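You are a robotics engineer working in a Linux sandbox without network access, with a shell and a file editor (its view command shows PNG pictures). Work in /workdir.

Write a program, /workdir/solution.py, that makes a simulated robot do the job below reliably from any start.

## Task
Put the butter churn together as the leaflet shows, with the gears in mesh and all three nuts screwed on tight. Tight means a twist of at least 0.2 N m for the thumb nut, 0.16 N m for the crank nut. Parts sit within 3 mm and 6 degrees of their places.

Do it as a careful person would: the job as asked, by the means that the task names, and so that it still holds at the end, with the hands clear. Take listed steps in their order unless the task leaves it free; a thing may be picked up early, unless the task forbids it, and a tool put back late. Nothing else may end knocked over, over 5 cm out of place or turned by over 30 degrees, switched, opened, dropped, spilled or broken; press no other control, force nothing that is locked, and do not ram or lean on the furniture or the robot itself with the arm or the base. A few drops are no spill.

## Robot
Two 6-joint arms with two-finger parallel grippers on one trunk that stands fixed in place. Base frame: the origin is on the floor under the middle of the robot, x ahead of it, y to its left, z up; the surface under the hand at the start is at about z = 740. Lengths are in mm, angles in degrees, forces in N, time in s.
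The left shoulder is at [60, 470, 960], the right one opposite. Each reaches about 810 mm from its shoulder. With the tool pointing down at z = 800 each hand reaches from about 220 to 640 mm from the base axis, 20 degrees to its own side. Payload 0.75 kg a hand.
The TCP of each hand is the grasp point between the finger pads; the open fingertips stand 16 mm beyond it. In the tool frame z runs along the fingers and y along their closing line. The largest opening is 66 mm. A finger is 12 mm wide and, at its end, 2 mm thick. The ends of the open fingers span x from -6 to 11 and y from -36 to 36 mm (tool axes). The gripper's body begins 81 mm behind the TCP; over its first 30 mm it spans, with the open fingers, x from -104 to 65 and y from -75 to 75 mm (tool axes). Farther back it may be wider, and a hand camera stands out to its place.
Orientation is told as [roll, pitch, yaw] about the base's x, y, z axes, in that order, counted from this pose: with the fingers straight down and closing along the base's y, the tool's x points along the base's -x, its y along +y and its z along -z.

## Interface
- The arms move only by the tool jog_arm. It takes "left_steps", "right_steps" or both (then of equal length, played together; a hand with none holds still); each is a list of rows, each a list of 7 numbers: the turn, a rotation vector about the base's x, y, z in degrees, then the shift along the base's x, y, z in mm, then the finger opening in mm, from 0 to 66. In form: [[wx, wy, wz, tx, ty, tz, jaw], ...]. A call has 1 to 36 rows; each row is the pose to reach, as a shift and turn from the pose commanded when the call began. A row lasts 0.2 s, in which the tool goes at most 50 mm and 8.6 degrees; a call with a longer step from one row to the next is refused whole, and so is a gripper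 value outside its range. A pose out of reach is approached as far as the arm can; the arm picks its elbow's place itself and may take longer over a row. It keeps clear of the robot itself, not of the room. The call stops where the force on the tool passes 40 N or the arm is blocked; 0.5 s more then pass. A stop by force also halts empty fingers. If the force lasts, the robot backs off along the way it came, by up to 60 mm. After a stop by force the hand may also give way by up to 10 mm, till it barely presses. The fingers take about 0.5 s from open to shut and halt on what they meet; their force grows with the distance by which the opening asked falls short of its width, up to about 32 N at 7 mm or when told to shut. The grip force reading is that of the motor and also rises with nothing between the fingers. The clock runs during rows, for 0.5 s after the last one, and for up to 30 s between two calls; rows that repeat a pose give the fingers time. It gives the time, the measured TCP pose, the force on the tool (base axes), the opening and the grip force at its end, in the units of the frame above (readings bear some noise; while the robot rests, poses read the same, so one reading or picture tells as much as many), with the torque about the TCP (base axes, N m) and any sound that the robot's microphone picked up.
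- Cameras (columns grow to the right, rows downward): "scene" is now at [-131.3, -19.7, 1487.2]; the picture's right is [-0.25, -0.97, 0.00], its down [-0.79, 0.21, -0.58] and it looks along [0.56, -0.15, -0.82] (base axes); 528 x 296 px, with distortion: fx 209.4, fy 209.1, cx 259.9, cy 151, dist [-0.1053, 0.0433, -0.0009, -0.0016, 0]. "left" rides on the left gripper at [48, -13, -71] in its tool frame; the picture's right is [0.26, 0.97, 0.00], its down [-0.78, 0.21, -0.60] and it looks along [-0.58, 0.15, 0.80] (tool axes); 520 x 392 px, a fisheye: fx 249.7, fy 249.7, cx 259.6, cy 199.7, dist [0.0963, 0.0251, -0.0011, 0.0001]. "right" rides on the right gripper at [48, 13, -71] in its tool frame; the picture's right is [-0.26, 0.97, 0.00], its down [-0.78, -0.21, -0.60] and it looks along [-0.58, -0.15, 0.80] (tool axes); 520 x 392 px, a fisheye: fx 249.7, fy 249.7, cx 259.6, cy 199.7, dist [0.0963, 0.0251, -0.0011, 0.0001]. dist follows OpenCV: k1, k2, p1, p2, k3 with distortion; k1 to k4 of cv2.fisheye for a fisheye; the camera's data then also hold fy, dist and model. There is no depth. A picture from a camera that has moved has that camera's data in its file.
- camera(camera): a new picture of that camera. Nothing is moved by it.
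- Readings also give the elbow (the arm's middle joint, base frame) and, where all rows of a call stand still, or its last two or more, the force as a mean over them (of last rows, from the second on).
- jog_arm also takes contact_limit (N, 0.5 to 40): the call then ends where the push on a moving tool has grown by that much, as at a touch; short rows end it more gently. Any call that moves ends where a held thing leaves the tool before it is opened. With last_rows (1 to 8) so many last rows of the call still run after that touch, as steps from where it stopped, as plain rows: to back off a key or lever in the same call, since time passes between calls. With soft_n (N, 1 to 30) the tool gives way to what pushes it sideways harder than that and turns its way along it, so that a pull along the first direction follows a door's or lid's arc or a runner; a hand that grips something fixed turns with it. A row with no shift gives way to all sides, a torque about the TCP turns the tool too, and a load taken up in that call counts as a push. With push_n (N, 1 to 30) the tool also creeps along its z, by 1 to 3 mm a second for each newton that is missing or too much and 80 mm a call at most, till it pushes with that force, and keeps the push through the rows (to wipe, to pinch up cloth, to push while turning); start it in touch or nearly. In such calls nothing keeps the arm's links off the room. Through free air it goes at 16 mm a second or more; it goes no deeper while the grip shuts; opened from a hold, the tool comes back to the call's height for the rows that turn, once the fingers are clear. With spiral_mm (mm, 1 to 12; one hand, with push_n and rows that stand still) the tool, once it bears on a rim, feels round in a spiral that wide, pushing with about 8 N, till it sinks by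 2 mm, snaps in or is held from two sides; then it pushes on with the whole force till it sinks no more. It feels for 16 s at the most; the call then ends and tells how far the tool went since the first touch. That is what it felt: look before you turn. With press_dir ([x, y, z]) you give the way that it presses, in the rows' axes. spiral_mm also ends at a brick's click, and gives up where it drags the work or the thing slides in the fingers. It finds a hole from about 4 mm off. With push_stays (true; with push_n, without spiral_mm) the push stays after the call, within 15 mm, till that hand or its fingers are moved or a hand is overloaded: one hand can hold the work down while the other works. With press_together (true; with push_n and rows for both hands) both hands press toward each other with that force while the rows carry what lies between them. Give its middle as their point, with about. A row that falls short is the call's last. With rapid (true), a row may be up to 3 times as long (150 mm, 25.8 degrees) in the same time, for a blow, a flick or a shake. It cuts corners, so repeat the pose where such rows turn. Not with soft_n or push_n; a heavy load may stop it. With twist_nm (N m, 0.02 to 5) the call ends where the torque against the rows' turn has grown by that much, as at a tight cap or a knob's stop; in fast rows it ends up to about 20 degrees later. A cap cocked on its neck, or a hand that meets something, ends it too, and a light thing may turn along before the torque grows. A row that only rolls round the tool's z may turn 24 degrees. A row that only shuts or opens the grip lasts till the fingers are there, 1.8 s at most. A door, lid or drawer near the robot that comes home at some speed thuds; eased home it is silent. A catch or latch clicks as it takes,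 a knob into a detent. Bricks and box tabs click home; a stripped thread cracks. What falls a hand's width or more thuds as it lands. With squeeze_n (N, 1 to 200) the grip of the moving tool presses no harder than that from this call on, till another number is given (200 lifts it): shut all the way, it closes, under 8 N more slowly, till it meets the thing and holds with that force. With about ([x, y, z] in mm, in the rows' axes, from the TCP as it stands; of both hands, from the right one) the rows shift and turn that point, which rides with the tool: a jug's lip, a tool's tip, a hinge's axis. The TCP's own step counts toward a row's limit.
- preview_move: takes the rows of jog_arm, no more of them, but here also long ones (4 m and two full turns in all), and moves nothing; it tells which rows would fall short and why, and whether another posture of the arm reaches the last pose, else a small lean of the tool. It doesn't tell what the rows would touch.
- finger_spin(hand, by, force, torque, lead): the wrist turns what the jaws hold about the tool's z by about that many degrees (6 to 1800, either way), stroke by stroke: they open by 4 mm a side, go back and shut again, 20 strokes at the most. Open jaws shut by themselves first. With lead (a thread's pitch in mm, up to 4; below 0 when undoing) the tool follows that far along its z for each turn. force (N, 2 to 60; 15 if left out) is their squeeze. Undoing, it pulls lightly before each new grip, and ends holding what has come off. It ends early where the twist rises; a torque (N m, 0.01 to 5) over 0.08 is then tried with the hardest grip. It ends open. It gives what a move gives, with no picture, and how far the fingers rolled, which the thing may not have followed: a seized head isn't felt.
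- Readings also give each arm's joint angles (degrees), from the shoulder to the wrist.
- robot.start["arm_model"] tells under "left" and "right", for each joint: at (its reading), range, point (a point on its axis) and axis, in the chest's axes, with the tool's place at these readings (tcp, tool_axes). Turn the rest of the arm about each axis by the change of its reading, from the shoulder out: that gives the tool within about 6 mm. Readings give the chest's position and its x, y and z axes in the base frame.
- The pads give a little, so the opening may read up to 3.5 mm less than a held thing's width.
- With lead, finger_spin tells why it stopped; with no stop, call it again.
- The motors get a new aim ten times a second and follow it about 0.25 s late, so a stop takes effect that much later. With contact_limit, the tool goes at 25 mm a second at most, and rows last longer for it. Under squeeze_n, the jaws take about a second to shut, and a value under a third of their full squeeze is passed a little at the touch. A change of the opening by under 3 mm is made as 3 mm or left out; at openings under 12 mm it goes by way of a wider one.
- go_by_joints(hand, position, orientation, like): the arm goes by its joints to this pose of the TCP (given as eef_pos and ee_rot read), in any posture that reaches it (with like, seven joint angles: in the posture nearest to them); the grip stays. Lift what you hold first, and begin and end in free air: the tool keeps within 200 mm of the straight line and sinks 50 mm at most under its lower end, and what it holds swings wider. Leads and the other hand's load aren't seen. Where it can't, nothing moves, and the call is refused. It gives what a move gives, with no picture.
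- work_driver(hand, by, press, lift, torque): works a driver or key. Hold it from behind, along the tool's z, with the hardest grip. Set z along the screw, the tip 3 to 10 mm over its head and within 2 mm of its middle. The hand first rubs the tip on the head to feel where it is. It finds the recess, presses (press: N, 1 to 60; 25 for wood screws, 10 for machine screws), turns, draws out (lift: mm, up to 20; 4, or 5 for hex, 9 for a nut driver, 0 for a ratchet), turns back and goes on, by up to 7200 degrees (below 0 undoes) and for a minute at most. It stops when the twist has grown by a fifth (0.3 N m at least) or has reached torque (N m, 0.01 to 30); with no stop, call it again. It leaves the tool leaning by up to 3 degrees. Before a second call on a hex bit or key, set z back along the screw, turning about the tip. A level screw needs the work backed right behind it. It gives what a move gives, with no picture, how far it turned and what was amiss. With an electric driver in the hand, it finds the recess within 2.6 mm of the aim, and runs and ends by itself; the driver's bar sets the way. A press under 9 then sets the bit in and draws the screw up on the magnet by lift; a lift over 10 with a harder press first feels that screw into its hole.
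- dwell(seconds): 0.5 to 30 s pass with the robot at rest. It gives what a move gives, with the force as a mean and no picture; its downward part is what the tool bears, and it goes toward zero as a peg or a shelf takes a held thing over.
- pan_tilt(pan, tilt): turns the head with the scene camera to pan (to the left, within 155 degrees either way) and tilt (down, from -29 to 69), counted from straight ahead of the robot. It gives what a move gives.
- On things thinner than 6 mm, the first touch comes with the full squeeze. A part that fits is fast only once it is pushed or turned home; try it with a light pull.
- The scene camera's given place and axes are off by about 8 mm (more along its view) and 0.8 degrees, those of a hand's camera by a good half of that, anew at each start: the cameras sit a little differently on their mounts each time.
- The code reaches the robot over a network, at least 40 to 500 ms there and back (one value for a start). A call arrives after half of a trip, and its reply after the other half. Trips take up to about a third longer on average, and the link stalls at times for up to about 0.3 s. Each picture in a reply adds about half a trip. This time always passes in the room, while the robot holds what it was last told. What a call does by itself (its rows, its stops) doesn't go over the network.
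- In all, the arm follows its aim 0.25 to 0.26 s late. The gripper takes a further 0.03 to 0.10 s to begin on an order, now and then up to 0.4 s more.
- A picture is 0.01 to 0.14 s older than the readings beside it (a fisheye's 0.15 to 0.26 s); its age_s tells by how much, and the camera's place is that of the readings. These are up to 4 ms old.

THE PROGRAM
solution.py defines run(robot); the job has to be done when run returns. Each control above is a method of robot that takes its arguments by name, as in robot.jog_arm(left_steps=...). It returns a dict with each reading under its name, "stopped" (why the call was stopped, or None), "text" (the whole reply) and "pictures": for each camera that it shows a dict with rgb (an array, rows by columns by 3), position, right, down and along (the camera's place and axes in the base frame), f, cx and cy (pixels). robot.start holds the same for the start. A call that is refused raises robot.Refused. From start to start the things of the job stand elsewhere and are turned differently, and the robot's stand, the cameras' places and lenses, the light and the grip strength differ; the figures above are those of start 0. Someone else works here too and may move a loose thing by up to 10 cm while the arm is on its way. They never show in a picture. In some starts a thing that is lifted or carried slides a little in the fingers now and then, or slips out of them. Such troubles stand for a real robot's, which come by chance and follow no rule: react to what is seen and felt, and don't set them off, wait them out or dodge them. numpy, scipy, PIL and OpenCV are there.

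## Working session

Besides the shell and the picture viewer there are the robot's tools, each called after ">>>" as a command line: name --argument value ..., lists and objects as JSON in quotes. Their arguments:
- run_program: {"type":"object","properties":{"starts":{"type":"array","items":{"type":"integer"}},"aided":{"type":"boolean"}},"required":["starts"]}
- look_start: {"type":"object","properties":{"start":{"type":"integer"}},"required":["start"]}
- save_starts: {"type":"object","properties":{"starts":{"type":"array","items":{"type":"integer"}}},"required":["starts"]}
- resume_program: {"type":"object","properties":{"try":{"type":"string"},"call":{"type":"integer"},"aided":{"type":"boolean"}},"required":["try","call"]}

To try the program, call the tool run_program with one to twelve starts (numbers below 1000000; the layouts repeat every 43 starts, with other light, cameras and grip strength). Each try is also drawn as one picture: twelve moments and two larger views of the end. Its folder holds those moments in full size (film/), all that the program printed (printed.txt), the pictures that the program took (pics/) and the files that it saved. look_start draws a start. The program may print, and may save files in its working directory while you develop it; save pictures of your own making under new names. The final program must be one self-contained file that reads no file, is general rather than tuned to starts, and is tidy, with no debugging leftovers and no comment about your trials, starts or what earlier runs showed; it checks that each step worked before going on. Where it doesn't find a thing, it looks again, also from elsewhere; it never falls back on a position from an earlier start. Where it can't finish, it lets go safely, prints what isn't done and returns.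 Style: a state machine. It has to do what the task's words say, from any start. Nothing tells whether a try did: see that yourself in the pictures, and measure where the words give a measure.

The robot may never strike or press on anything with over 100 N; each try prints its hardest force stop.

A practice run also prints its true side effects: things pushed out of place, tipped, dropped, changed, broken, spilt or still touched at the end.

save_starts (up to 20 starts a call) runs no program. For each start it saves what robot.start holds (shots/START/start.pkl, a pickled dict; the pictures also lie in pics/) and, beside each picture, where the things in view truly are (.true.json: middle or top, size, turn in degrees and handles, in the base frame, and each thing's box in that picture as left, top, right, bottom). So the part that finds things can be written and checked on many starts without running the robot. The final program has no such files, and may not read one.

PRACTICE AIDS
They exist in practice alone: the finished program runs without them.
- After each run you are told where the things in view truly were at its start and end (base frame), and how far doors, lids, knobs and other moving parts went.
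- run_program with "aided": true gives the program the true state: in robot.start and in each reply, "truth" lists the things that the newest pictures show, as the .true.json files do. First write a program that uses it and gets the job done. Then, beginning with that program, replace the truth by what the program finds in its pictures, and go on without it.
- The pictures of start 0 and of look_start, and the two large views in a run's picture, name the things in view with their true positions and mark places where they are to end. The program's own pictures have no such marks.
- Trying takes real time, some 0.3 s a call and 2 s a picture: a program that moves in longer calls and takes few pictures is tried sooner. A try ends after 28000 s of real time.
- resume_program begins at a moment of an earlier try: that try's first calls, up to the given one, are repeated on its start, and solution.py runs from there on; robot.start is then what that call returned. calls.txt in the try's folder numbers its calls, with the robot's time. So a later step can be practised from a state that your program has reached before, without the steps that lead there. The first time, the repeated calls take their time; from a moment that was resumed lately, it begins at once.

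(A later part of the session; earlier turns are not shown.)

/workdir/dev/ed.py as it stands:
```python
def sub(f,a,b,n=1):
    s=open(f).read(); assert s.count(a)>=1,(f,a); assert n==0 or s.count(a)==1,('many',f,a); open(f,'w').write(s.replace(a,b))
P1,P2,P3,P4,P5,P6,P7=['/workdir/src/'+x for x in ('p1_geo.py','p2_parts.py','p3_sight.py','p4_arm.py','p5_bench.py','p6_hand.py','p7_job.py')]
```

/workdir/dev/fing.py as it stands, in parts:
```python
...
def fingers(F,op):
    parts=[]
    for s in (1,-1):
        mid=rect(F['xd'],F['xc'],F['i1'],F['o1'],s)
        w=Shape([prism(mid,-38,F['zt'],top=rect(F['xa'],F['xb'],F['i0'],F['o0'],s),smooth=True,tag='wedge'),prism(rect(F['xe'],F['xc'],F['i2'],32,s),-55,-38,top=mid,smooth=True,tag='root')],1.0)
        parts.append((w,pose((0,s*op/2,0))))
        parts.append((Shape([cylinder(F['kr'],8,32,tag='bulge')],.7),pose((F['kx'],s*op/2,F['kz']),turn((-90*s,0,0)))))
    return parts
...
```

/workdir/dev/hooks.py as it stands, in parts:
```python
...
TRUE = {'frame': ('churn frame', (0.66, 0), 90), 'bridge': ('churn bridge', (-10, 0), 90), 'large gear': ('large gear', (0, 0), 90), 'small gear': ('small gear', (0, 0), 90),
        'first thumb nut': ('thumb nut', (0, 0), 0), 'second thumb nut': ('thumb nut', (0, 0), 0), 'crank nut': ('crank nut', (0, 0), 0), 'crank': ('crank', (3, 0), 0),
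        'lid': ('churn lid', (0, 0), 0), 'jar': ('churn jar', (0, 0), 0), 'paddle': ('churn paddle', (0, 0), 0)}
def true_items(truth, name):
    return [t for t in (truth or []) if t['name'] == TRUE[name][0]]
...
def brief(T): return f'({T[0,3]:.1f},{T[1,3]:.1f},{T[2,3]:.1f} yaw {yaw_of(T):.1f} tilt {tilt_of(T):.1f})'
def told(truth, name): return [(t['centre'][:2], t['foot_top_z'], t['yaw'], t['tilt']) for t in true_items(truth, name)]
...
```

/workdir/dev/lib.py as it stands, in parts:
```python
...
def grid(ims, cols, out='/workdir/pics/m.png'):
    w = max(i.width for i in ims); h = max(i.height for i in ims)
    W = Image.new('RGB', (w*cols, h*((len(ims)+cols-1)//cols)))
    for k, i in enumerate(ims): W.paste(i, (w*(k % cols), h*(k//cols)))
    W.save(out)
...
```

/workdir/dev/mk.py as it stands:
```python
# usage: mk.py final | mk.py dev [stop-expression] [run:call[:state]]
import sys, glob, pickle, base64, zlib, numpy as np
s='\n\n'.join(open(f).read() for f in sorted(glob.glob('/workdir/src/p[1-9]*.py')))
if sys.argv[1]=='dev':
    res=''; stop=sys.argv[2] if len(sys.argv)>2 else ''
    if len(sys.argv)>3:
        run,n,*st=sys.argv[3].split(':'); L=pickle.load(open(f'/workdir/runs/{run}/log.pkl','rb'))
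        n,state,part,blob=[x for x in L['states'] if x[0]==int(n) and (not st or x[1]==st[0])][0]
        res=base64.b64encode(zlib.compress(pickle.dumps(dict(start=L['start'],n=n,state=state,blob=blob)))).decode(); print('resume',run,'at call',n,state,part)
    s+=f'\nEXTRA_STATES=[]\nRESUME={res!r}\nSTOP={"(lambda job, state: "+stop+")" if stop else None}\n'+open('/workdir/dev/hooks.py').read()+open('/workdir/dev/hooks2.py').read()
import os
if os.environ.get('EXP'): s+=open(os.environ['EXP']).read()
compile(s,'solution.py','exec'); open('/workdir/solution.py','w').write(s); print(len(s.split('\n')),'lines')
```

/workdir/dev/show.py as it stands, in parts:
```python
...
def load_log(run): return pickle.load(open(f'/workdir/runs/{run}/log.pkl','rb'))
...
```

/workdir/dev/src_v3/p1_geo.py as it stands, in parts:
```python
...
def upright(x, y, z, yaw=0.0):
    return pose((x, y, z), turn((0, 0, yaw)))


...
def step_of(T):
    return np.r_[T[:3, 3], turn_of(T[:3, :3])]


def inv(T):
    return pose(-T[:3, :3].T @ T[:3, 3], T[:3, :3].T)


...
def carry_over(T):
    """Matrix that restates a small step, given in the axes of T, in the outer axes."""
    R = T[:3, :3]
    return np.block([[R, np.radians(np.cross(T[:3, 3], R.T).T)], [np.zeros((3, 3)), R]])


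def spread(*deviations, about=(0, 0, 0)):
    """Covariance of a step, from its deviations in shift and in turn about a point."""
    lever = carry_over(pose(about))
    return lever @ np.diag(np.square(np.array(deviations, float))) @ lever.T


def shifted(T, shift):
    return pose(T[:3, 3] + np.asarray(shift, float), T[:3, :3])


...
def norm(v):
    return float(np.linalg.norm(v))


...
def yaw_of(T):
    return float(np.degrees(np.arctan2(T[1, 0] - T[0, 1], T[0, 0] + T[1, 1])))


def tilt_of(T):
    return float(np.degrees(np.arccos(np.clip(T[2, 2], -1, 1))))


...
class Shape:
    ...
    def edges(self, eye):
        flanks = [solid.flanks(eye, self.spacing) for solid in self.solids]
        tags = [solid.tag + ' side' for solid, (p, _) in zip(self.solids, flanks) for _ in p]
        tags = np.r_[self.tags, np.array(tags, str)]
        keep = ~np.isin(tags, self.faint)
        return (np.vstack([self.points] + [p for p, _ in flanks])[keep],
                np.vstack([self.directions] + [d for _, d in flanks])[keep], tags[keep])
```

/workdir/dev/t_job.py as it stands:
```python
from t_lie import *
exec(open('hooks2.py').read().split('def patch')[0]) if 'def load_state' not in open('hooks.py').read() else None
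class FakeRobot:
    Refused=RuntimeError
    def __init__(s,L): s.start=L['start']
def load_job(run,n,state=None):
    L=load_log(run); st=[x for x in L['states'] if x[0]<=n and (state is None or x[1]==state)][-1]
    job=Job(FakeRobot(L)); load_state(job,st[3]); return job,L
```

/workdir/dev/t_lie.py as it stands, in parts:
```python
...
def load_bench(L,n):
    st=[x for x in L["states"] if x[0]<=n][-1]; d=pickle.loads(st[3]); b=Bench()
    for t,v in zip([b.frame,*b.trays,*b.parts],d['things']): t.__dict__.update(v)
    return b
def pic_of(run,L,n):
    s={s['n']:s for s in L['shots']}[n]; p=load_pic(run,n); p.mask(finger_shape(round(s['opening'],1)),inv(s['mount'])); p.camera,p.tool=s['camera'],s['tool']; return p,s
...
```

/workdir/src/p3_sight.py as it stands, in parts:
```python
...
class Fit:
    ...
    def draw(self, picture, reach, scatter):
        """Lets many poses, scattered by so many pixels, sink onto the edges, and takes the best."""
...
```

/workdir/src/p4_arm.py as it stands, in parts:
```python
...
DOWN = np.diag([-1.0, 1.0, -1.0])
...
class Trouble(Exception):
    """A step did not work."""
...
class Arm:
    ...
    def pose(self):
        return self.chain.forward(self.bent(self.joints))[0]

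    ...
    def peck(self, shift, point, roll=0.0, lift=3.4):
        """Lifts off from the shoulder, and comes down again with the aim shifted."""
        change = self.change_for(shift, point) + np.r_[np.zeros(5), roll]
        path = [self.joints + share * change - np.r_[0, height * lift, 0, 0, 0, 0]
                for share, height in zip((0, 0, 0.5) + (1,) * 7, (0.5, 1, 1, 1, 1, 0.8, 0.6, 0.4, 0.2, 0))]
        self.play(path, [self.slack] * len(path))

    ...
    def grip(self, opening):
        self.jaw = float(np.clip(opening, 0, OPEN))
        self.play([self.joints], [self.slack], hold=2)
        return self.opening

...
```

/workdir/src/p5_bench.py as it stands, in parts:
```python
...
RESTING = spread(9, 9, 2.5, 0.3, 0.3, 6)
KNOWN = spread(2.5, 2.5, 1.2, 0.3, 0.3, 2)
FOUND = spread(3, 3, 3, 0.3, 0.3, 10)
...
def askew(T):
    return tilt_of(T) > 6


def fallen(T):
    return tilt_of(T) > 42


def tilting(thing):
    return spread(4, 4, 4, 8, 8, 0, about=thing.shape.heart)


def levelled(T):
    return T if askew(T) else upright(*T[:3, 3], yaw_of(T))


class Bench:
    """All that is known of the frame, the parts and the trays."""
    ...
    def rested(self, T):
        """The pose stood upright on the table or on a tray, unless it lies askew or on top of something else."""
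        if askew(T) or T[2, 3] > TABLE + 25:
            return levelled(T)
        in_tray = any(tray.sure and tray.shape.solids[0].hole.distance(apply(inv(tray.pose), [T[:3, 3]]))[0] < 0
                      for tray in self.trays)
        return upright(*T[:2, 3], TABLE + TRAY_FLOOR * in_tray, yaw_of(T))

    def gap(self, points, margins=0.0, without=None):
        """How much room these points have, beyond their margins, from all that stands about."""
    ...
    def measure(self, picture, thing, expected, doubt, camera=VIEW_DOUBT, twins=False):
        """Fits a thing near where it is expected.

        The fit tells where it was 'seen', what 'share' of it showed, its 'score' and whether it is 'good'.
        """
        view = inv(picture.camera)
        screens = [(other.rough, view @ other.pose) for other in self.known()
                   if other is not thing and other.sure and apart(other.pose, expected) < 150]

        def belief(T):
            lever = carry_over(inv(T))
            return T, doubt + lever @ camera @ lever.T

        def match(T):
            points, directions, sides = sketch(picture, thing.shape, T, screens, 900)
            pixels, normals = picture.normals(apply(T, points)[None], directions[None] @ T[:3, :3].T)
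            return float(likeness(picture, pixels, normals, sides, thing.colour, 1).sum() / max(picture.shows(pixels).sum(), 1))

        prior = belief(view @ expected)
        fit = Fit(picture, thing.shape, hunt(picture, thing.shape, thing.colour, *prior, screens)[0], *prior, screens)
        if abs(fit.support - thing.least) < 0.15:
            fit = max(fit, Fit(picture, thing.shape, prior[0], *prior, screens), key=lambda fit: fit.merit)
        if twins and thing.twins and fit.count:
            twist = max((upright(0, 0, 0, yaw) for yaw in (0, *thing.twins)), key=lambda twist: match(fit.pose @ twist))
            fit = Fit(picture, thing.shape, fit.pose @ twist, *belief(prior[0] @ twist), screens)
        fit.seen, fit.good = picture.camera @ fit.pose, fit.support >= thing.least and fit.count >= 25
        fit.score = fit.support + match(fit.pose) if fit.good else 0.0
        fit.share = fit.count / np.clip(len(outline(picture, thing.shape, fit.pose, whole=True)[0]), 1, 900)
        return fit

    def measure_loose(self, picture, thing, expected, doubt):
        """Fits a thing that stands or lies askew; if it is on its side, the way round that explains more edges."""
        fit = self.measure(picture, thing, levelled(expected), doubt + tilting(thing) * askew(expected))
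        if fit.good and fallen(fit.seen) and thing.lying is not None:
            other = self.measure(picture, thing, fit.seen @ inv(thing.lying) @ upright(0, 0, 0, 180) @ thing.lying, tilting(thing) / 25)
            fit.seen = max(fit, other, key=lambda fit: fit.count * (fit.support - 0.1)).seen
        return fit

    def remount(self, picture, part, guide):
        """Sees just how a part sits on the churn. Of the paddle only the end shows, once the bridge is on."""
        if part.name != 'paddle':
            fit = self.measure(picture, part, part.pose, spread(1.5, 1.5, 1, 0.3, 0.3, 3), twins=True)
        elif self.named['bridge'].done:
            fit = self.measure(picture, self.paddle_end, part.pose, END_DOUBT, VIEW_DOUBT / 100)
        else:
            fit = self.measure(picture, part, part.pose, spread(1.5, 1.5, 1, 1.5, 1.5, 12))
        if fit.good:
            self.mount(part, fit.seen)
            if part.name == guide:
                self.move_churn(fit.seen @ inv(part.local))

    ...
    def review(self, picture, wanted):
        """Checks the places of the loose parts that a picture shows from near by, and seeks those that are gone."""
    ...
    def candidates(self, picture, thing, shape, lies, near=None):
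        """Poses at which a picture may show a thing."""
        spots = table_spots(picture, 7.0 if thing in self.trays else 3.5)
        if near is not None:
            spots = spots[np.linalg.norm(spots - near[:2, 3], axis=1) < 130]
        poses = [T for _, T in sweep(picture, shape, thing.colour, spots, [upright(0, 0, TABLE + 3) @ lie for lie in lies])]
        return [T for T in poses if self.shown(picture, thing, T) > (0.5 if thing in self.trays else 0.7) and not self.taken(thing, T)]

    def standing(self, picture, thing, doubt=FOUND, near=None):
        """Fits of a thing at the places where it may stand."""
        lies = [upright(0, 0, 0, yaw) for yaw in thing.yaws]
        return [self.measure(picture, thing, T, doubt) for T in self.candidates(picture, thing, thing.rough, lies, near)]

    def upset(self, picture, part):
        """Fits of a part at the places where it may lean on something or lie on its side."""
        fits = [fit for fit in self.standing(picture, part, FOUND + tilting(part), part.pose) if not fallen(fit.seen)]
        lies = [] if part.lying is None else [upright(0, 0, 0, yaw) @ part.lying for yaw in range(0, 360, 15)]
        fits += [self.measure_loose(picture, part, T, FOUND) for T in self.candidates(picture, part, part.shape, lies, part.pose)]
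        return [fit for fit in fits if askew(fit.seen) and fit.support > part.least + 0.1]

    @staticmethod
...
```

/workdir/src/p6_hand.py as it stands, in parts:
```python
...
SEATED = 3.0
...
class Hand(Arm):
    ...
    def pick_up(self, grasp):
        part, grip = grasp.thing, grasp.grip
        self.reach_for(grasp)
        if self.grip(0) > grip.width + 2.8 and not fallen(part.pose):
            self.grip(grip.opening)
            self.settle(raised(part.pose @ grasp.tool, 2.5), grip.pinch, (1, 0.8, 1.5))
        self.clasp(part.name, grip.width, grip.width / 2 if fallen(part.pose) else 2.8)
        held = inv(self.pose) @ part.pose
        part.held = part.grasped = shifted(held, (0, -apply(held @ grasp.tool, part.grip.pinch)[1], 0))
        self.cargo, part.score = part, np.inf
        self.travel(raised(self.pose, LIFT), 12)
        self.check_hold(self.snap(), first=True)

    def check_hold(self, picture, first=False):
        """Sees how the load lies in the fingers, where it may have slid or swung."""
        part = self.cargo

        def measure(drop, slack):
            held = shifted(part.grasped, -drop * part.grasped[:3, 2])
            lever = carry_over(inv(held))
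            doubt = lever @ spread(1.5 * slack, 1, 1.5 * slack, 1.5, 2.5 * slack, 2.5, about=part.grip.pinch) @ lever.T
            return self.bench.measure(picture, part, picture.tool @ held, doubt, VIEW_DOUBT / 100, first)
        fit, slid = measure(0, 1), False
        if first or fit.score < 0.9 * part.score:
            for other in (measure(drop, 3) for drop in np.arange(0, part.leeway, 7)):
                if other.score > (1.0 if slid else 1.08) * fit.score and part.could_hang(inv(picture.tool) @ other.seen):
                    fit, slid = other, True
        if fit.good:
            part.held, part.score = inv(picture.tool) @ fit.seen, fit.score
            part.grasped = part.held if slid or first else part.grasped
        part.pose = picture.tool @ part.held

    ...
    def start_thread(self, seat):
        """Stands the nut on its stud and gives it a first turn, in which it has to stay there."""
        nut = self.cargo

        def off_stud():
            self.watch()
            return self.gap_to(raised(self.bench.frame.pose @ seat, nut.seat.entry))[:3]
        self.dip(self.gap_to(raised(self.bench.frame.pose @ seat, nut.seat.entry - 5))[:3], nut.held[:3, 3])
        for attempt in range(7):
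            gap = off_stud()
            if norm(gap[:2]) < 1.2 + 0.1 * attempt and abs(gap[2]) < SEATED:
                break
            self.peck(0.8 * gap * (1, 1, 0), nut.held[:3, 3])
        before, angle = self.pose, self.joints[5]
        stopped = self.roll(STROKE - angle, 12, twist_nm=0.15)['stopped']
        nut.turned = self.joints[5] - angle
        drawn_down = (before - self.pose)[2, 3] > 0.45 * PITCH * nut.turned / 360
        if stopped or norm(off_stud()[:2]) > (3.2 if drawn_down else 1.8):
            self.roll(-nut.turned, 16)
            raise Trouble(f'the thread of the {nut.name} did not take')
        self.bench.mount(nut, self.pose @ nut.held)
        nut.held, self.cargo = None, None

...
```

View /workdir/pics/m.png

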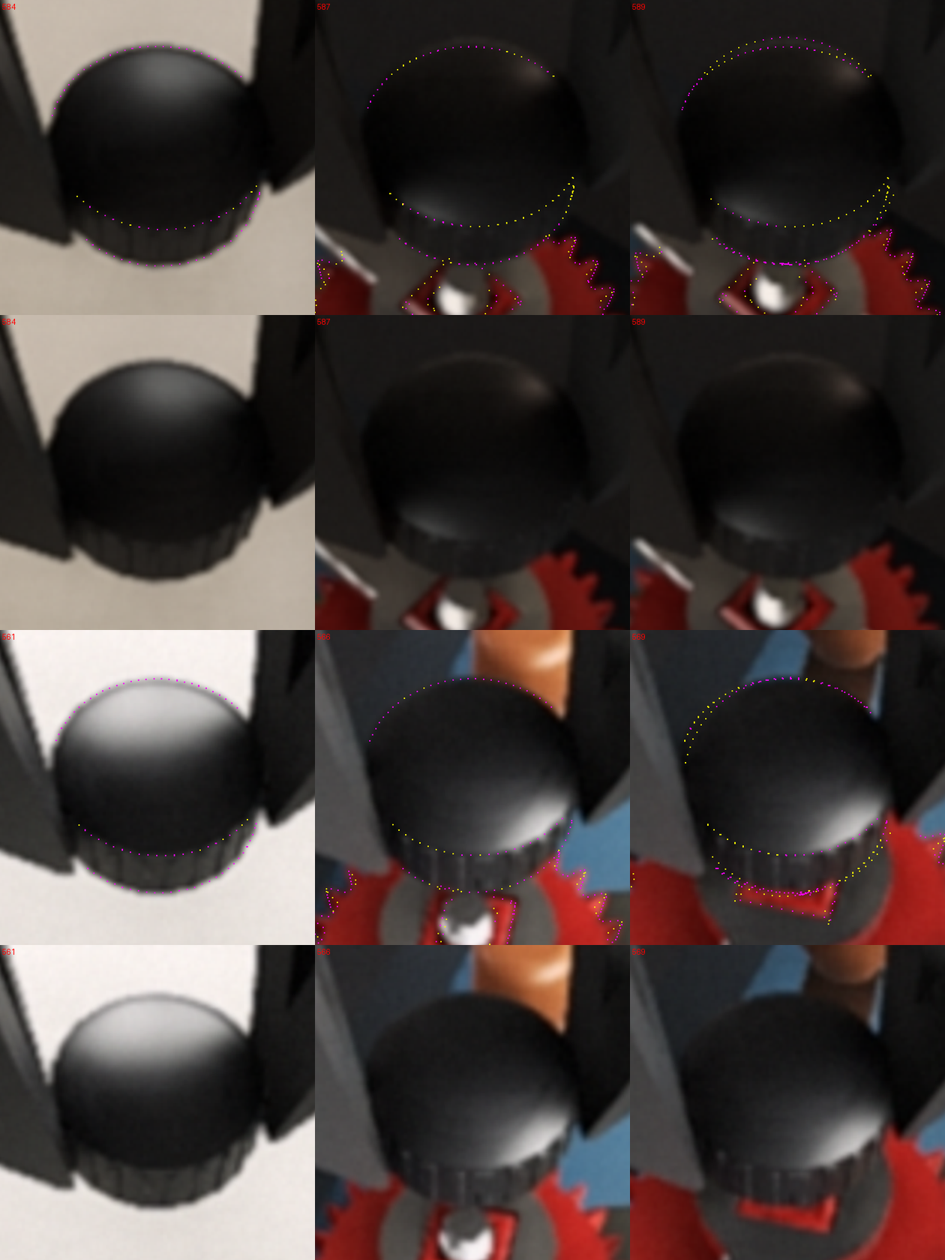

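```bash
cd /workdir/dev; cat > e1.py <<'EOF'
from ed import *
sub(P6, '''        """Sees how the load lies in the fingers, where it may have slid or swung."""
        part = self.cargo

        def measure(drop, slack):
            held = shifted(part.grasped, -drop * part.grasped[:3, 2])
            lever = carry_over(inv(held))
            doubt = lever @ spread(1.5 * slack, 1, 1.5 * slack, 1.5, 2.5 * slack, 2.5, about=part.grip.pinch) @ lever.T
''', '''        """Sees how the load lies in the fingers. It may have slid or swung; a nut is too light to swing."""
        part = self.cargo

        def measure(drop, slack):
            held = shifted(part.grasped, -drop * part.grasped[:3, 2])
            lever = carry_over(inv(held))
            swing = (0.3, 0.3, 0.3) if part.thread and not first else (1.5, 2.5 * slack, 2.5)
            doubt = lever @ spread(1.5 * slack, 1, 1.5 * slack, *swing, about=part.grip.pinch) @ lever.T
''')
sub(P6, '''        if first or fit.score < 0.9 * part.score:
''', '''        if not 0 < 0.9 * part.score < fit.score:
''')
sub(P6, '''        if fit.good:
            part.held, part.score = inv(picture.tool) @ fit.seen, fit.score
''', '''        if fit.score > 0.55 * part.score:
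            part.held, part.score = inv(picture.tool) @ fit.seen, fit.score
''')
sub(P6, "self.cargo, part.score = part, np.inf", "self.cargo, part.score = part, 0.0")
sub(P5, '''        fit.seen, fit.good = picture.camera @ fit.pose, fit.support >= thing.least and fit.count >= 25
''', '''        fit.seen, fit.good = picture.camera @ fit.pose, fit.support >= least and fit.count >= 25
''')
sub(P5, '''        prior = belief(view @ expected)
''', '''        prior, least = belief(view @ expected), thing.least * (0.75 if fallen(expected) else 1)
''')
sub(P5, "if abs(fit.support - thing.least) < 0.15:", "if abs(fit.support - least) < 0.15:")
sub(P5, '''        """Fits a thing that stands or lies askew; if it is on its side, the way round that explains more edges."""
        fit = self.measure(picture, thing, levelled(expected), doubt + tilting(thing) * askew(expected))
''', '''        """Fits a thing that stands, leans or lies: upright if that is nearly as good, and on its side the better way round."""
        fit = self.measure(picture, thing, levelled(expected), doubt + tilting(thing) * askew(expected))
        if askew(fit.seen) and not fallen(fit.seen):
            level = self.measure(picture, thing, self.rested(upright(*fit.seen[:3, 3], yaw_of(fit.seen))), FOUND)
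            fit = level if level.score > 0.9 * fit.score else fit
''')
EOF
python3 e1.py; cat > t_ask.py <<'EOF'
from t_lie import *
import glob
for run in sorted(os.path.basename(d) for d in glob.glob('../runs/0[23]*_start*')):
    if run<'027' or not os.path.exists(f'../runs/{run}/log.pkl'): continue
    try: L=load_log(run)
    except Exception as e: continue
    k=0
    for s in L['shots']:
        for name,exp,f in s['fits'][:1]:
            if name in TRUE and askew(exp) and not fallen(exp) and exp[2,3]<775:
                try: b=load_bench(L,s['n']); p,_=pic_of(run,L,s['n'])
                except Exception as e: continue
                th=b.named[name]
                if th.held is not None: continue
                a=b.measure(p,th,exp,RESTING+tilting(th)); l=b.measure(p,th,b.rested(upright(*a.seen[:3,3],yaw_of(a.seen))),FOUND)
                T=true_items(s['truth'],name); t=min(T,key=lambda t:norm(np.array(t['centre'])-exp[:3,3]))['tilt'] if T else -1
                print(run,s['n'],name,f'true {t:.0f} askew {tilt_of(a.seen):.0f} {a.score:.2f} level {l.score:.2f} ratio {l.score/max(a.score,.01):.2f}',flush=True); k+=1
        if k>=4: break
EOF
timeout 550 python3 t_ask.py
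```

```text
035_start58 613 crank nut true 0 askew 6 2.00 level 1.88 ratio 0.94
035_start58 615 crank nut true 0 askew 19 1.91 level 1.86 ratio 0.98
```

```bash
cd /workdir/dev; ls ../runs | tr '\n' ' '; grep -l "t[1-3][0-9] err\| t[7-9] err" ../runs/*/out.txt | tr '\n' ' '; grep -h "discover" ../runs/0[23]*/out.txt | grep -o "[a-z ]* \[[^]]*\] t[0-9]* err \[[^]]*\]\( [-0-9.]*\)\?\( tilt [0-9]*\)\?" | sort | uniq | head -40
```

```text
002_start1 003_start0 004_start0 005_start0 005_start6 006_start0 006_start6 007_start0 008_start0 009_start0 010_start0 011_start0 012_start0 013_start0 014_start0 015_start0 016_start0 017_start0 018_start0 019_start0 020_start0 021_start0 022_start0 023_start0 024_start1 024_start15 024_start3 024_start43 024_start7 024_start8 025_start0 025_start1 025_start12 025_start15 025_start2 025_start3 026_start1 026_start15 027_start15 028_start0 028_start10 028_start11 028_start12 028_start2 028_start3 028_start4 028_start5 028_start6 028_start7 028_start8 028_start9 029_start4 030_start8 031_start13 031_start14 031_start15 031_start16 031_start17 031_start18 031_start19 031_start43 031_start44 031_start46 031_start49 031_start53 032_start2 033_start2 034_start13 034_start16 034_start19 034_start2 034_start46 034_start47 034_start48 034_start51 034_start52 034_start54 034_start55 034_start7 035_start2 035_start45 035_start46 035_start47 035_start51 035_start52 035_start54 035_start56 035_start57 035_start58 ../runs/035_start58/out.txt  discover crank nut [ 267 -210  748] t12 err [-1.6 -5.1  7.8]
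 discover second thumb nut [ 676 -377  755] t89 err [-3.   6.4 15.6] tilt 90
 discover second thumb nut [ 677 -373  756] t88 err [-2.1  9.7 16.5] tilt 90
 discover second thumb nut [ 678 -376  752] t90 err [-0.9  7.1 13.3] tilt 90
 discover second thumb nut [ 678 -376  753] t89 err [-0.9  7.2 13.8] tilt 90
 discover second thumb nut [ 678 -377  753] t89 err [-1.   5.8 13.8] tilt 90
 discover second thumb nut [ 679 -376  750] t91 err [ 0.1  7.2 11.2] tilt 90
```

```bash
cd /workdir/dev; cat > e1.py <<'EOF'
from ed import *
sub(P5, '''        fits = [fit for fit in self.standing(picture, part, FOUND + tilting(part), part.pose) if not fallen(fit.seen)]
        lies = [] if part.lying is None else [upright(0, 0, 0, yaw) @ part.lying for yaw in range(0, 360, 15)]
        fits += [self.measure_loose(picture, part, T, FOUND) for T in self.candidates(picture, part, part.shape, lies, part.pose)]
        return [fit for fit in fits if askew(fit.seen) and fit.support > part.least + 0.1]
''', '''        poses = [fit.seen for fit in self.standing(picture, part, FOUND + tilting(part), part.pose)
                 if fit.good and askew(fit.seen) and not fallen(fit.seen)]
        if part.lying is not None:
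            lies = [upright(0, 0, 0, yaw) @ part.lying for yaw in range(0, 360, 15)]
            poses += self.candidates(picture, part, part.shape, lies, part.pose)
        return [fit for fit in (self.measure_loose(picture, part, T, FOUND) for T in poses) if fit.support > part.least + 0.1]
''')
sub(P6, '''            self.peck(0.8 * gap * (1, 1, 0), nut.held[:3, 3])
        before, angle''', '''            self.peck(0.8 * gap * (1, 1, 0), nut.held[:3, 3])
        if norm(gap[:2]) > 3.5 or abs(gap[2]) > 2 * SEATED or tilt_of(self.pose @ pose(axes=DOWN)) > 8:
            raise Trouble(f'the {nut.name} does not stand straight on its stud')
        before, angle''')
EOF
python3 e1.py; cat > t_h.py <<'EOF'
from t_job import *
for run,n0,ns in (('035_start46',584,(587,589)),('035_start58',561,(564,566,569))):
    job,L=load_job(run,n0,'put_on'); h=job.hand; part=h.cargo; print(np.round(step_of(pose(axes=DOWN)@part.held),1))
    for n in ns:
        p,s=pic_of(run,L,n); h.check_hold(p); print(n,np.round(step_of(pose(axes=DOWN)@part.held),1),round(part.score,2))
job,L=load_job('035_start58',609,'find'); b=job.bench; p,s=pic_of('035_start58',L,611); part=b.named['crank nut']; b.review(p,part); print(part.sure,brief(part.pose))
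job,L=load_job('035_start45',375,'pick'); b=job.bench; part=job.part
for n,d in ((377,RESTING),(379,KNOWN)):
    p,s=pic_of('035_start45',L,n); f=b.measure_loose(p,part,part.pose,d); print(f.good,f.support,brief(f.seen),tilt_of(inv(part.pose)@f.seen)); part.pose=f.seen
EOF
python3 mk.py dev; python3 t_h.py; cat ../src/p4_arm.py
```

```text
2269 lines
[ -0.7  -0.  -23.1  -0.3   1.8 -26.9]
587 [ -0.7  -0.  -23.1  -0.3   1.8 -26.9] 2.66
589 [ -0.7  -0.  -23.1  -0.3   1.8 -26.9] 2.66
[ -0.2   0.1 -23.1   0.5   1.3  -7.9]
564 [ -0.2   0.1 -23.4   0.4   1.4  -7.9] 1.64
566 [ -0.3   0.2 -23.3   0.4   1.4  -7.9] 1.67
569 [ -0.4   0.1 -23.1   0.5   1.4  -7.9] 1.38
True (267.2,-210.0,748.5 yaw 1.3 tilt 12.9)
True 0.636 (681.0,-374.2,749.0 yaw 35.8 tilt 90.0) 2.9140043543103205
True 0.503968253968254 (679.2,-373.8,752.5 yaw 38.5 tilt 93.2) 4.116243141244432
# ---------------------------------------------------------------- arms

JOINTS = [0, 1, 3, 4, 5, 6]
FINE = [1, 3, 4]
DOWN = np.diag([-1.0, 1.0, -1.0])
PLAY = np.array([0.22, 0.6, 0.5, 0.15, 0.18, 0.35])
DROOP = np.array([0.0, 0.00127, 0.0015, 0.0, 0.0, 0.0])
REACH = 588.0
OPEN = 66.0


class Trouble(Exception):
    """A step did not work."""


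def eased(count):
    """Shares of a way, row by row, that begin and end gently."""
    shares = np.arange(1, count + 1) / count
    return shares - 0.2 * np.sin(2 * np.pi * shares) / (2 * np.pi)


class Chain:
    """An arm's kinematics."""

    def __init__(self, model, chest):
        self.rest = np.array(model['at'])[JOINTS]
        self.limits = np.array(model['range'])[JOINTS]
        self.points = np.array(model['point'])[JOINTS] + chest
        self.axes = unit(np.array(model['axis'])[JOINTS])
        self.tool = pose(np.array(model['tcp']) + chest, Rotation.from_matrix(np.array(model['tool_axes']).T).as_matrix())
        self.shoulder, self.sense = self.points[1], np.sign(self.axes[0, 2])
        self.hand = norm(self.tool[:3, 3] - self.points[4])

    def forward(self, joints):
        """The tool's pose, and a point and the direction of each joint's axis."""
        T, points, axes = np.eye(4), np.zeros((6, 3)), np.zeros((6, 3))
        for k, angle in enumerate(joints - self.rest):
            points[k], axes[k] = apply(T, self.points[k]), T[:3, :3] @ self.axes[k]
            R = turn(self.axes[k] * angle)
            T = T @ pose(self.points[k] - R @ self.points[k], R)
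        return T @ self.tool, points, axes

    def slopes(self, joints, point=(0, 0, 0)):
        """The tool's pose, and how a point of the tool shifts and turns with each joint."""
        T, points, axes = self.forward(joints)
        return T, np.r_[np.radians(np.cross(axes, apply(T, point) - points)).T, axes.T]

    def load(self, joints):
        """The moment of the arm's own weight about each joint, in units of the hand's weight."""
        T, points, axes = self.forward(joints)
        masses = [(1, 0.6, (points[1] + points[2]) / 2), (2, 0.6, points[3]), (5, 1.0, (points[4] + T[:3, 3]) / 2)]
        return sum(-mass * np.cross(axes, place - points)[:, 2] * (np.arange(6) <= link) for link, mass, place in masses)

    def wrist(self, T):
        return T[:3, 3] - self.hand * T[:3, 2]

    def inverse(self, goal, joints=None):
        if joints is None:
            heading = bearing(self.wrist(goal) - self.shoulder)
            joints = np.array([self.sense * heading, 30, 80, 0, 60, self.sense * wrap(heading - yaw_of(goal @ pose(axes=DOWN)))])
        for _ in range(30):
            T, J = self.slopes(joints)
            error = np.r_[goal[:3, 3] - T[:3, 3], turn_of(goal[:3, :3] @ T[:3, :3].T)]
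            if np.abs(error).max() < 2e-3:
                break
            step = np.linalg.solve(J.T @ J + 1e-5 * np.eye(6), J.T @ error)
            joints = joints + step / max(1, np.abs(step).max() / 20)
        return joints


class Arm:
    """One arm with its camera. Poses are true ones: the readings put right by the calibration."""

    def __init__(self, robot, side):
        self.robot, self.side, start = robot, side, robot.start
        self.chain = Chain(start['arm_model'][side], np.array(start['chest position']))
        self.errors = np.zeros(8)
        self.take(start)
        self.aimed, self.sure, self.trail, self.jaw = self.joints, False, np.zeros(6), OPEN
        self.told_mount = inv(self.chain.forward(self.joints)[0]) @ Picture(start['pictures'][side]).told
        self.mount, self.mounts, self.cargo = self.told_mount, [], None

    def take(self, reply):
        self.reply = reply
        read = {name: reply[f'{self.side}_{name}'] for name in ('eef_pos', 'ee_rot', 'joint angles', 'opening', 'ft_force')}
        axes = Rotation.from_euler('xyz', read['ee_rot'], degrees=True).as_matrix() @ DOWN
        self.joints = self.chain.inverse(pose(read['eef_pos'], axes), np.array(read['joint angles'])[JOINTS])
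        self.opening, self.force = read['opening'], np.array(read['ft_force'])
        self.twist = float(axes[:, 2] @ reply[self.side + '_ft_torque'])

    def bent(self, joints, errors=None):
        """The links' true angles at these readings: each has an offset, and two give under the arm's weight."""
        errors = self.errors if errors is None else errors
        return joints + errors[:6] + np.r_[0, errors[6:], 0, 0, 0] * (self.chain.load(joints) - (0, 800, 350, 0, 0, 0)) / 1000

    @property
    def pose(self):
        return self.chain.forward(self.bent(self.joints))[0]

    def joints_for(self, goal, near=None):
        angles = self.chain.inverse(goal, None if near is None else near + self.errors[:6])
        return 2 * angles - self.errors[:6] - self.bent(angles - self.errors[:6])

    def stretch(self, goal):
        return norm(self.chain.wrist(goal) - self.chain.shoulder)

    def axes(self, place, lean=0.0, roll=0.0):
        """Fingers down and leaning away from the shoulder; without roll the camera is on the shoulder's side."""
        heading = bearing(np.asarray(place) - self.chain.shoulder)
        return turn((0, 0, heading)) @ turn((0, -lean, 0)) @ turn((0, 0, roll)) @ DOWN

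    # -- motion

    @property
    def slack(self):
        """How far each joint's aim lies beyond the one that would just hold it."""
        return self.aimed - self.aim(self.joints, 0)

    def aim(self, joints, slack):
        """The angles to command, so that the soft joints come to rest at these readings."""
        return joints - DROOP * self.chain.load(joints) - self.trail + slack

    def rows_for(self, aims):
        origin = self.chain.forward(self.aimed)[0]
        poses = [self.chain.forward(aim)[0] for aim in aims]
        return [[*map(float, turn_of(T[:3, :3] @ origin[:3, :3].T)), *map(float, (T - origin)[:3, 3]), self.jaw] for T in poses]

    @staticmethod
    def taken_up(slack, change):
        """The slack that each joint needs to make its change; the shoulder may need more to lift the arm."""
        way = np.sign(change)
        most = PLAY * np.where(way * (0, 1, 0, 0, 0, 0) < 0, 2.5, 1.35)
        return np.where(way == 0, slack, way * np.clip(way * slack, PLAY, most))

    @property
    def dropped(self):
        return self.cargo is not None and self.opening < 0.6 * self.cargo.grip.width

    def account(self, reply, aim):
        self.take(reply)
        if 'out of reach' in reply['text'] or 'would meet the robot' in reply['text']:
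            reply['stopped'] = reply['stopped'] or 'out of reach'
        self.aimed = self.joints if reply['stopped'] else aim
        self.sure &= not reply['stopped']
        if self.dropped:
            raise Trouble(f'the {self.cargo.name} slipped out of the {self.side} hand')
        return reply

    def anchor(self):
        """In free air: commands a whole pose, so that the aim is known exactly."""
        aim = self.aim(self.joints, 0)
        T = self.chain.forward(aim)[0]
        angles = Rotation.from_matrix(T[:3, :3] @ DOWN).as_euler('xyz', degrees=True)
        self.sure = True
        self.account(self.robot.go_by_joints(hand=self.side, position=T[:3, 3].tolist(), orientation=angles.tolist()), aim)

    def way(self, goal):
        """Poses along the straight way to a goal, turning the way round that the last joint allows."""
        start, end = self.pose, self.joints_for(goal)
        swing = goal[:3, :3] @ start[:3, :3].T
        expected = self.chain.sense * (end[0] - self.joints[0] - wrap(end[5]) + self.joints[5])
        yaw = expected + wrap(yaw_of(swing) - expected)
        tilt = turn_of(turn((0, 0, -yaw)) @ swing)
        count = int(max(norm((goal - start)[:3, 3]), 3 * abs(yaw), 3 * norm(tilt)) / 20) + 2
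        return [pose(start[:3, 3] + share * (goal - start)[:3, 3], turn((0, 0, share * yaw)) @ turn(share * tilt) @ start[:3, :3])
                for share in np.linspace(0, 1, count)]

    def course(self, poses, places):
        """Joint readings and slacks at these fractional places along a list of poses."""
        path, slacks, joints, slack = [], [], self.joints, self.slack
        for place in places:
            k = min(int(place), len(poses) - 2)
            before, joints = joints, self.joints_for(between(poses[k], poses[k + 1], place - k), joints)
            way = np.sign(joints - before) * (np.abs(joints - before) > 0.05)
            slack = np.where(way == 0, slack, way * PLAY)
            path.append(joints)
            slacks.append(slack)
        return np.array(path), np.array(slacks)

    def play(self, path, slacks, hold=1):
        aims = [self.aim(joints, slack) for joints, slack in zip(path, slacks)]
        reply = self.account(self.robot.jog_arm(**{self.side + '_steps': self.rows_for(aims + aims[-1:] * hold)}), aims[-1])
        if reply['stopped']:
            raise Trouble(f'the {self.side} arm was stopped: {reply["stopped"]}')

    def follow(self, poses, pace):
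        """Goes along poses through free air, and learns how the joints trail their aims."""
        if max(map(self.stretch, poses[1:])) > max(REACH + 10, self.stretch(poses[0])):
            raise Trouble(f'the {self.side} hand cannot reach {np.round(poses[-1][:3, 3])}')
        steps = [step_of(inv(A) @ B) for A, B in zip(poses, poses[1:])]
        lengths = np.cumsum([0] + [max(norm(step[:3]), 5 * norm(step[3:]), 1e-3) for step in steps])
        legs = int(lengths[-1] / (27 * pace)) + 1
        for leg in range(legs):
            shares = (leg + eased(int(1.2 * lengths[-1] / legs / pace + 1.5))) / legs
            before = self.joints
            path, slacks = self.course(poses, np.interp(shares * lengths[-1], lengths, np.arange(len(poses))))
            self.play(path, slacks, hold=2)
            slack, moved = self.slack, np.abs(self.joints - before) > 1.5
            self.trail += np.where(moved, 0.5 * (slacks[-1] - slack), np.clip(slack, -1.35 * PLAY, 1.35 * PLAY) - slack)

    def travel(self, goal, pace=25.0):
        self.follow(self.way(goal), pace)

    def slide(self, goal):
        """A short straight move while the tool may be touching something."""
        self.play(*self.course([self.pose, goal], eased(int(norm((goal - self.pose)[:3, 3]) / 5) + 2)))

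    def miss(self, goal, point):
        T = self.pose
        return np.r_[apply(goal, point) - apply(T, point), turn_of(goal[:3, :3] @ T[:3, :3].T)]

    def settle(self, goal, point=(0, 0, 0), within=(0.8, 1.5, 1.2), tries=8):
        """Creeps to a pose till a point of the tool is within (sideways, up or down, degrees) of its place."""
        rested = np.zeros(6, bool)
        for attempt in range(tries):
            error = self.miss(goal, point)
            roll = error[3:] @ self.pose[:3, 2]
            within = np.multiply(within, 1.15 if attempt > 2 else 1)
            if norm(error[3:] - roll * self.pose[:3, 2]) > within[2] * (1 + (attempt > 1)) or norm(error[:2]) > 3 + within[0]:
                change = self.joints_for(goal, self.joints) - self.joints
            elif abs(error[2]) > within[1] or norm(error[:2]) > within[0] or abs(roll) > within[2]:
                change = self.change_for(error[:3], point) + np.r_[np.zeros(5), roll * self.chain.sense]
                change *= (1, abs(error[2]) > within[1], 1, 1, 1, abs(roll) > within[2] / 2)
            else:
                return True
            moving = np.abs(change) > 0.1
            slack = np.where(moving, self.taken_up(self.slack, change), self.slack * rested)
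            self.shift(change * moving, slack)
            rested = ~moving
        return False

    def shift(self, change, slack):
        """A small move of the joints, which ends with this slack."""
        count = int(np.abs(change + slack - self.slack).sum() / 4) + 1
        shares = np.arange(1, count + 1)[:, None] / count
        self.play(self.joints + shares * change, self.slack + shares * (slack - self.slack))

    def relax(self):
        """Stops pressing on whatever the hand touches."""
        self.shift(np.zeros(6), np.zeros(6))

    def change_for(self, shift, point):
        """Changes of the shoulder and wrist joints that shift a point of the tool."""
        change = np.zeros(6)
        change[FINE] = np.linalg.solve(self.chain.slopes(self.bent(self.joints), point)[1][:3, FINE], shift)
        return change

    def dip(self, shift, point):
        """Lowers a point of the tool from the shoulder, steering it with the wrist."""
        change = self.change_for(shift, point)
        slack = self.taken_up(self.slack, change * (np.abs(change) > 0.1))
        shares = np.linspace(0, 1, 6)[1:, None] ** np.array([1, 1, 1, 0.01, 0.01, 1])
        self.play(self.joints + shares * change, self.slack + shares * (slack - self.slack))

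    def peck(self, shift, point, roll=0.0, lift=3.4):
        """Lifts off from the shoulder, and comes down again with the aim shifted."""
        change = self.change_for(shift, point) + np.r_[np.zeros(5), roll]
        path = [self.joints + share * change - np.r_[0, height * lift, 0, 0, 0, 0]
                for share, height in zip((0, 0, 0.5) + (1,) * 7, (0.5, 1, 1, 1, 1, 0.8, 0.6, 0.4, 0.2, 0))]
        self.play(path, [self.slack] * len(path))

    def roll(self, angle, pace=20.0, axis=0.0, **options):
        """Turns the tool clockwise as seen from behind, about its own axis or one that lies so far along its x."""
        T, count = self.chain.forward(self.aimed)[0], int(np.ceil(abs(angle) / pace))
        angles = np.linspace(0, angle, count + 1)[1:]
        poses = [T @ upright(axis, 0, 0, part) @ pose((-axis, 0, 0)) for part in angles]
        rows = [[*map(float, T[:3, 2] * part), *map(float, (U - T)[:3, 3]), self.jaw] for part, U in zip(angles, poses)]
        aim = self.chain.inverse(poses[-1], self.aimed + np.r_[np.zeros(5), angle * self.chain.sense])
        return self.account(self.robot.jog_arm(**{self.side + '_steps': rows + rows[-1:]}, **options), aim)

    def grip(self, opening):
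        self.jaw = float(np.clip(opening, 0, OPEN))
        self.play([self.joints], [self.slack], hold=2)
        return self.opening

    # -- camera

    def snap(self, gauge=False):
        picture = Picture(self.robot.camera(camera=self.side)['pictures'][self.side])
        if gauge:
            self.gauge_mount(picture)
        picture.mask(finger_shape(round(self.opening, 1)), inv(self.mount))
        picture.joints, picture.tool = self.joints, self.pose
        picture.camera = picture.tool @ self.mount
        return picture

    def gauge_mount(self, picture):
        """Finds how the camera sits on the hand, from the outline of the fingers."""
        fingers, told = finger_shape(round(self.opening, 1)), inv(self.told_mount)
        doubt = carry_over(self.told_mount) @ spread(3.5, 3.5, 5, 0.25, 0.25, 0.25) @ carry_over(self.told_mount).T
        start, _ = hunt(picture, fingers, dark, told, doubt, edges=0.3)
        fit = Fit(picture, fingers, start, told, doubt, contour=True)
        self.mounts.append((fit.support, step_of(told @ inv(fit.pose))))
        best = max(support for support, _ in self.mounts)
        self.mount = self.told_mount @ nudge(np.median([step for support, step in self.mounts if support > best - 0.1], axis=0))


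ARM_DOUBT = spread(0.6, 0.6, 0.6, 0.15, 0.15, 0.15)


def calibrate(arms, sightings, marks):
    """Finds the arms' joint errors and the frame's places that best explain all sightings of the frame.

    A sighting is (arm, joints, fit, index of the frame's place); a mark is (x, y, yaw) of such a place.
    """
    deviation = np.r_[np.tile([3.0] * 6 + [1.0] * 2, len(arms)), np.tile([200.0, 200, 60], len(marks))]
    expected = np.r_[np.zeros(8 * len(arms)), np.ravel(marks)]
    state = np.r_[np.ravel([arm.errors for arm in arms]), np.ravel(marks)]
    for _ in range(6):
        weights, pull = np.diag(deviation ** -2), (expected - state) / deviation ** 2
        for arm, joints, fit, mark in sightings:
            index = np.r_[8 * arms.index(arm) + np.arange(8), 8 * len(arms) + 3 * mark + np.arange(3)]

            def misfit(values):
                camera = arm.chain.forward(arm.bent(joints, values[:8]))[0] @ arm.mount
                return step_of(inv(camera @ fit.pose) @ upright(values[8], values[9], TABLE, values[10]))
            error = misfit(state[index])
            J = np.array([misfit(state[index] + step) - error for step in 0.01 * np.eye(11)]).T / 0.01
            lever = carry_over(inv(fit.pose))
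            trust = np.linalg.inv(np.linalg.inv(fit.weights + 1e-4 * np.eye(6)) + lever @ ARM_DOUBT @ lever.T)
            fit.misfit = float(error @ trust @ error)
            trust = trust / np.sqrt(1 + fit.misfit / 20)
            weights[np.ix_(index, index)] += J.T @ trust @ J
            pull[index] -= J.T @ trust @ error
        state = state + np.linalg.solve(weights, pull)
    for k, arm in enumerate(arms):
        arm.errors = state[8 * k:8 * k + 8]
    return state[8 * len(arms):].reshape(-1, 3)
```

```bash
cd /workdir/dev; cat > t_h.py <<'EOF'
from t_job import *
job,L=load_job('035_start58',609,'find'); b=job.bench; p,s=pic_of('035_start58',L,611); part=b.named['crank nut']
old=Bench.measure
F=[]
def m(self,p,th,e,*a,**k):
    f=old(self,p,th,e,*a,**k)
    if th is part: print(brief(e),'->',brief(f.seen),round(f.support,2),f.count,round(f.score,2),round(f.share,2)); F.append(f)
    return f
Bench.measure=m
b.review(p,part); print(part.sure,brief(part.pose), told(s['truth'],'crank nut'))
ims=[]
for f in [f for f in F if f.support>.5][-4:]:
    good=(f.strength>5)&(np.abs(f.offsets)<.9); uv=f.pixels; c=(uv.min(0)+uv.max(0))/2; h=25
    ims.append(draw(p,[(uv[good],'magenta'),(uv[~good],'yellow')],8,(*(c-h),*(c+h))))
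ims.append(draw(p,[],8,(*(c-h),*(c+h))))
grid(ims,3)
EOF
rm -f ../pics/m.png; python3 t_h.py
```

```text
(336.5,-239.5,740.7 yaw 28.4 tilt 0.0) -> (363.2,-245.5,742.1 yaw 28.4 tilt 0.1) 0.11 224 0.0 1.0
(267.5,-212.0,743.0 yaw 0.0 tilt 0.0) -> (267.4,-210.1,741.2 yaw 0.5 tilt 0.1) 0.77 223 2.02 1.0
(523.0,64.5,743.0 yaw 0.0 tilt 0.0) -> (524.0,64.3,744.0 yaw 0.1 tilt 0.1) 0.5 204 0.0 0.86
(621.0,-166.5,743.0 yaw 0.0 tilt 0.0) -> (619.2,-167.2,740.4 yaw -0.3 tilt 0.1) 0.33 226 0.0 1.0
(673.5,-240.0,743.0 yaw 0.0 tilt 0.0) -> (671.7,-240.5,740.7 yaw 0.1 tilt 0.2) 0.44 191 0.0 0.84
(624.5,1.5,743.0 yaw 0.0 tilt 0.0) -> (627.5,4.5,750.2 yaw 0.0 tilt 0.3) 0.36 238 0.0 1.0
(267.5,-212.0,743.0 yaw 0.0 tilt 0.0) -> (267.7,-210.1,747.8 yaw 0.5 tilt 11.7) 0.94 212 2.58 0.99
(253.5,-208.5,743.0 yaw 0.0 tilt 0.0) -> (267.4,-210.1,747.8 yaw 4.0 tilt 11.9) 0.94 215 2.63 1.01
(397.0,-198.0,743.0 yaw 0.0 tilt 0.0) -> (403.7,-197.1,748.5 yaw 1.5 tilt 5.7) 0.42 226 0.0 1.0
(383.0,-264.5,743.0 yaw 0.0 tilt 0.0) -> (372.5,-265.7,754.1 yaw -0.2 tilt 61.8) 0.84 202 1.86 1.07
(383.0,-212.0,743.0 yaw 0.0 tilt 0.0) -> (375.3,-218.7,758.1 yaw -1.3 tilt 41.6) 0.56 180 1.05 0.89
(267.7,-210.1,747.8 yaw 0.5 tilt 11.7) -> (267.2,-210.0,748.5 yaw 1.3 tilt 12.9) 0.94 212 2.62 1.0
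(267.2,-210.0,740.0 yaw 1.3 tilt 0.0) -> (267.4,-209.8,740.4 yaw 1.4 tilt 0.1) 0.76 223 2.01 1.0
(267.4,-210.1,747.8 yaw 4.0 tilt 11.9) -> (267.1,-209.9,748.3 yaw 5.4 tilt 13.3) 0.93 211 2.58 1.0
(267.1,-209.9,740.0 yaw 5.4 tilt 0.0) -> (267.4,-209.8,740.5 yaw 5.7 tilt 0.1) 0.77 222 2.02 1.0
(375.3,-218.7,758.1 yaw -1.3 tilt 41.6) -> (370.3,-216.5,758.2 yaw -0.2 tilt 62.2) 0.85 238 1.87 1.0
(388.0,-216.5,767.6 yaw -89.8 tilt 117.8) -> (387.3,-214.5,767.5 yaw -90.5 tilt 117.9) 0.74 200 1.65 1.0
(269.0,-217.2,756.1 yaw 165.0 tilt 90.0) -> (272.0,-217.4,760.0 yaw 164.9 tilt 123.9) 0.76 188 2.21 1.0
(262.4,-203.9,748.9 yaw -4.3 tilt 56.1) -> (262.7,-204.4,749.1 yaw -4.0 tilt 55.4) 0.64 225 1.85 1.0
(373.3,-263.6,756.1 yaw 60.0 tilt 90.0) -> (370.6,-260.2,757.6 yaw 48.8 tilt 62.2) 0.86 237 1.93 1.0
(388.3,-260.2,766.9 yaw -139.2 tilt 117.8) -> (396.0,-260.4,770.7 yaw -139.3 tilt 117.7) 0.71 238 1.4 1.0
(396.5,-205.0,756.1 yaw -135.0 tilt 90.0) -> (400.9,-207.5,764.9 yaw -134.9 tilt 103.4) 0.52 186 0.72 0.98
(381.5,-207.4,760.3 yaw 44.8 tilt 76.6) -> (382.4,-207.0,760.8 yaw 45.0 tilt 75.1) 0.43 198 0.57 1.0
(399.7,-216.4,756.1 yaw -120.0 tilt 90.0) -> (400.8,-220.1,761.5 yaw -139.3 tilt 117.4) 0.71 238 1.5 1.0
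(383.1,-220.0,752.3 yaw 48.7 tilt 62.6) -> (380.4,-219.7,750.6 yaw 49.4 tilt 61.2) 0.72 238 1.78 1.0
(373.3,-358.1,756.1 yaw 60.0 tilt 90.0) -> (375.9,-357.8,747.8 yaw 49.2 tilt 62.7) 0.75 220 1.9 0.92
(393.7,-357.7,756.9 yaw -138.3 tilt 117.3) -> (393.5,-358.0,756.1 yaw -138.4 tilt 117.3) 0.56 189 1.62 0.94
True (267.2,-210.0,748.5 yaw 1.3 tilt 12.9) [([269.0, -205.0], [740.0, 758.0], -51.0, 0)]
```

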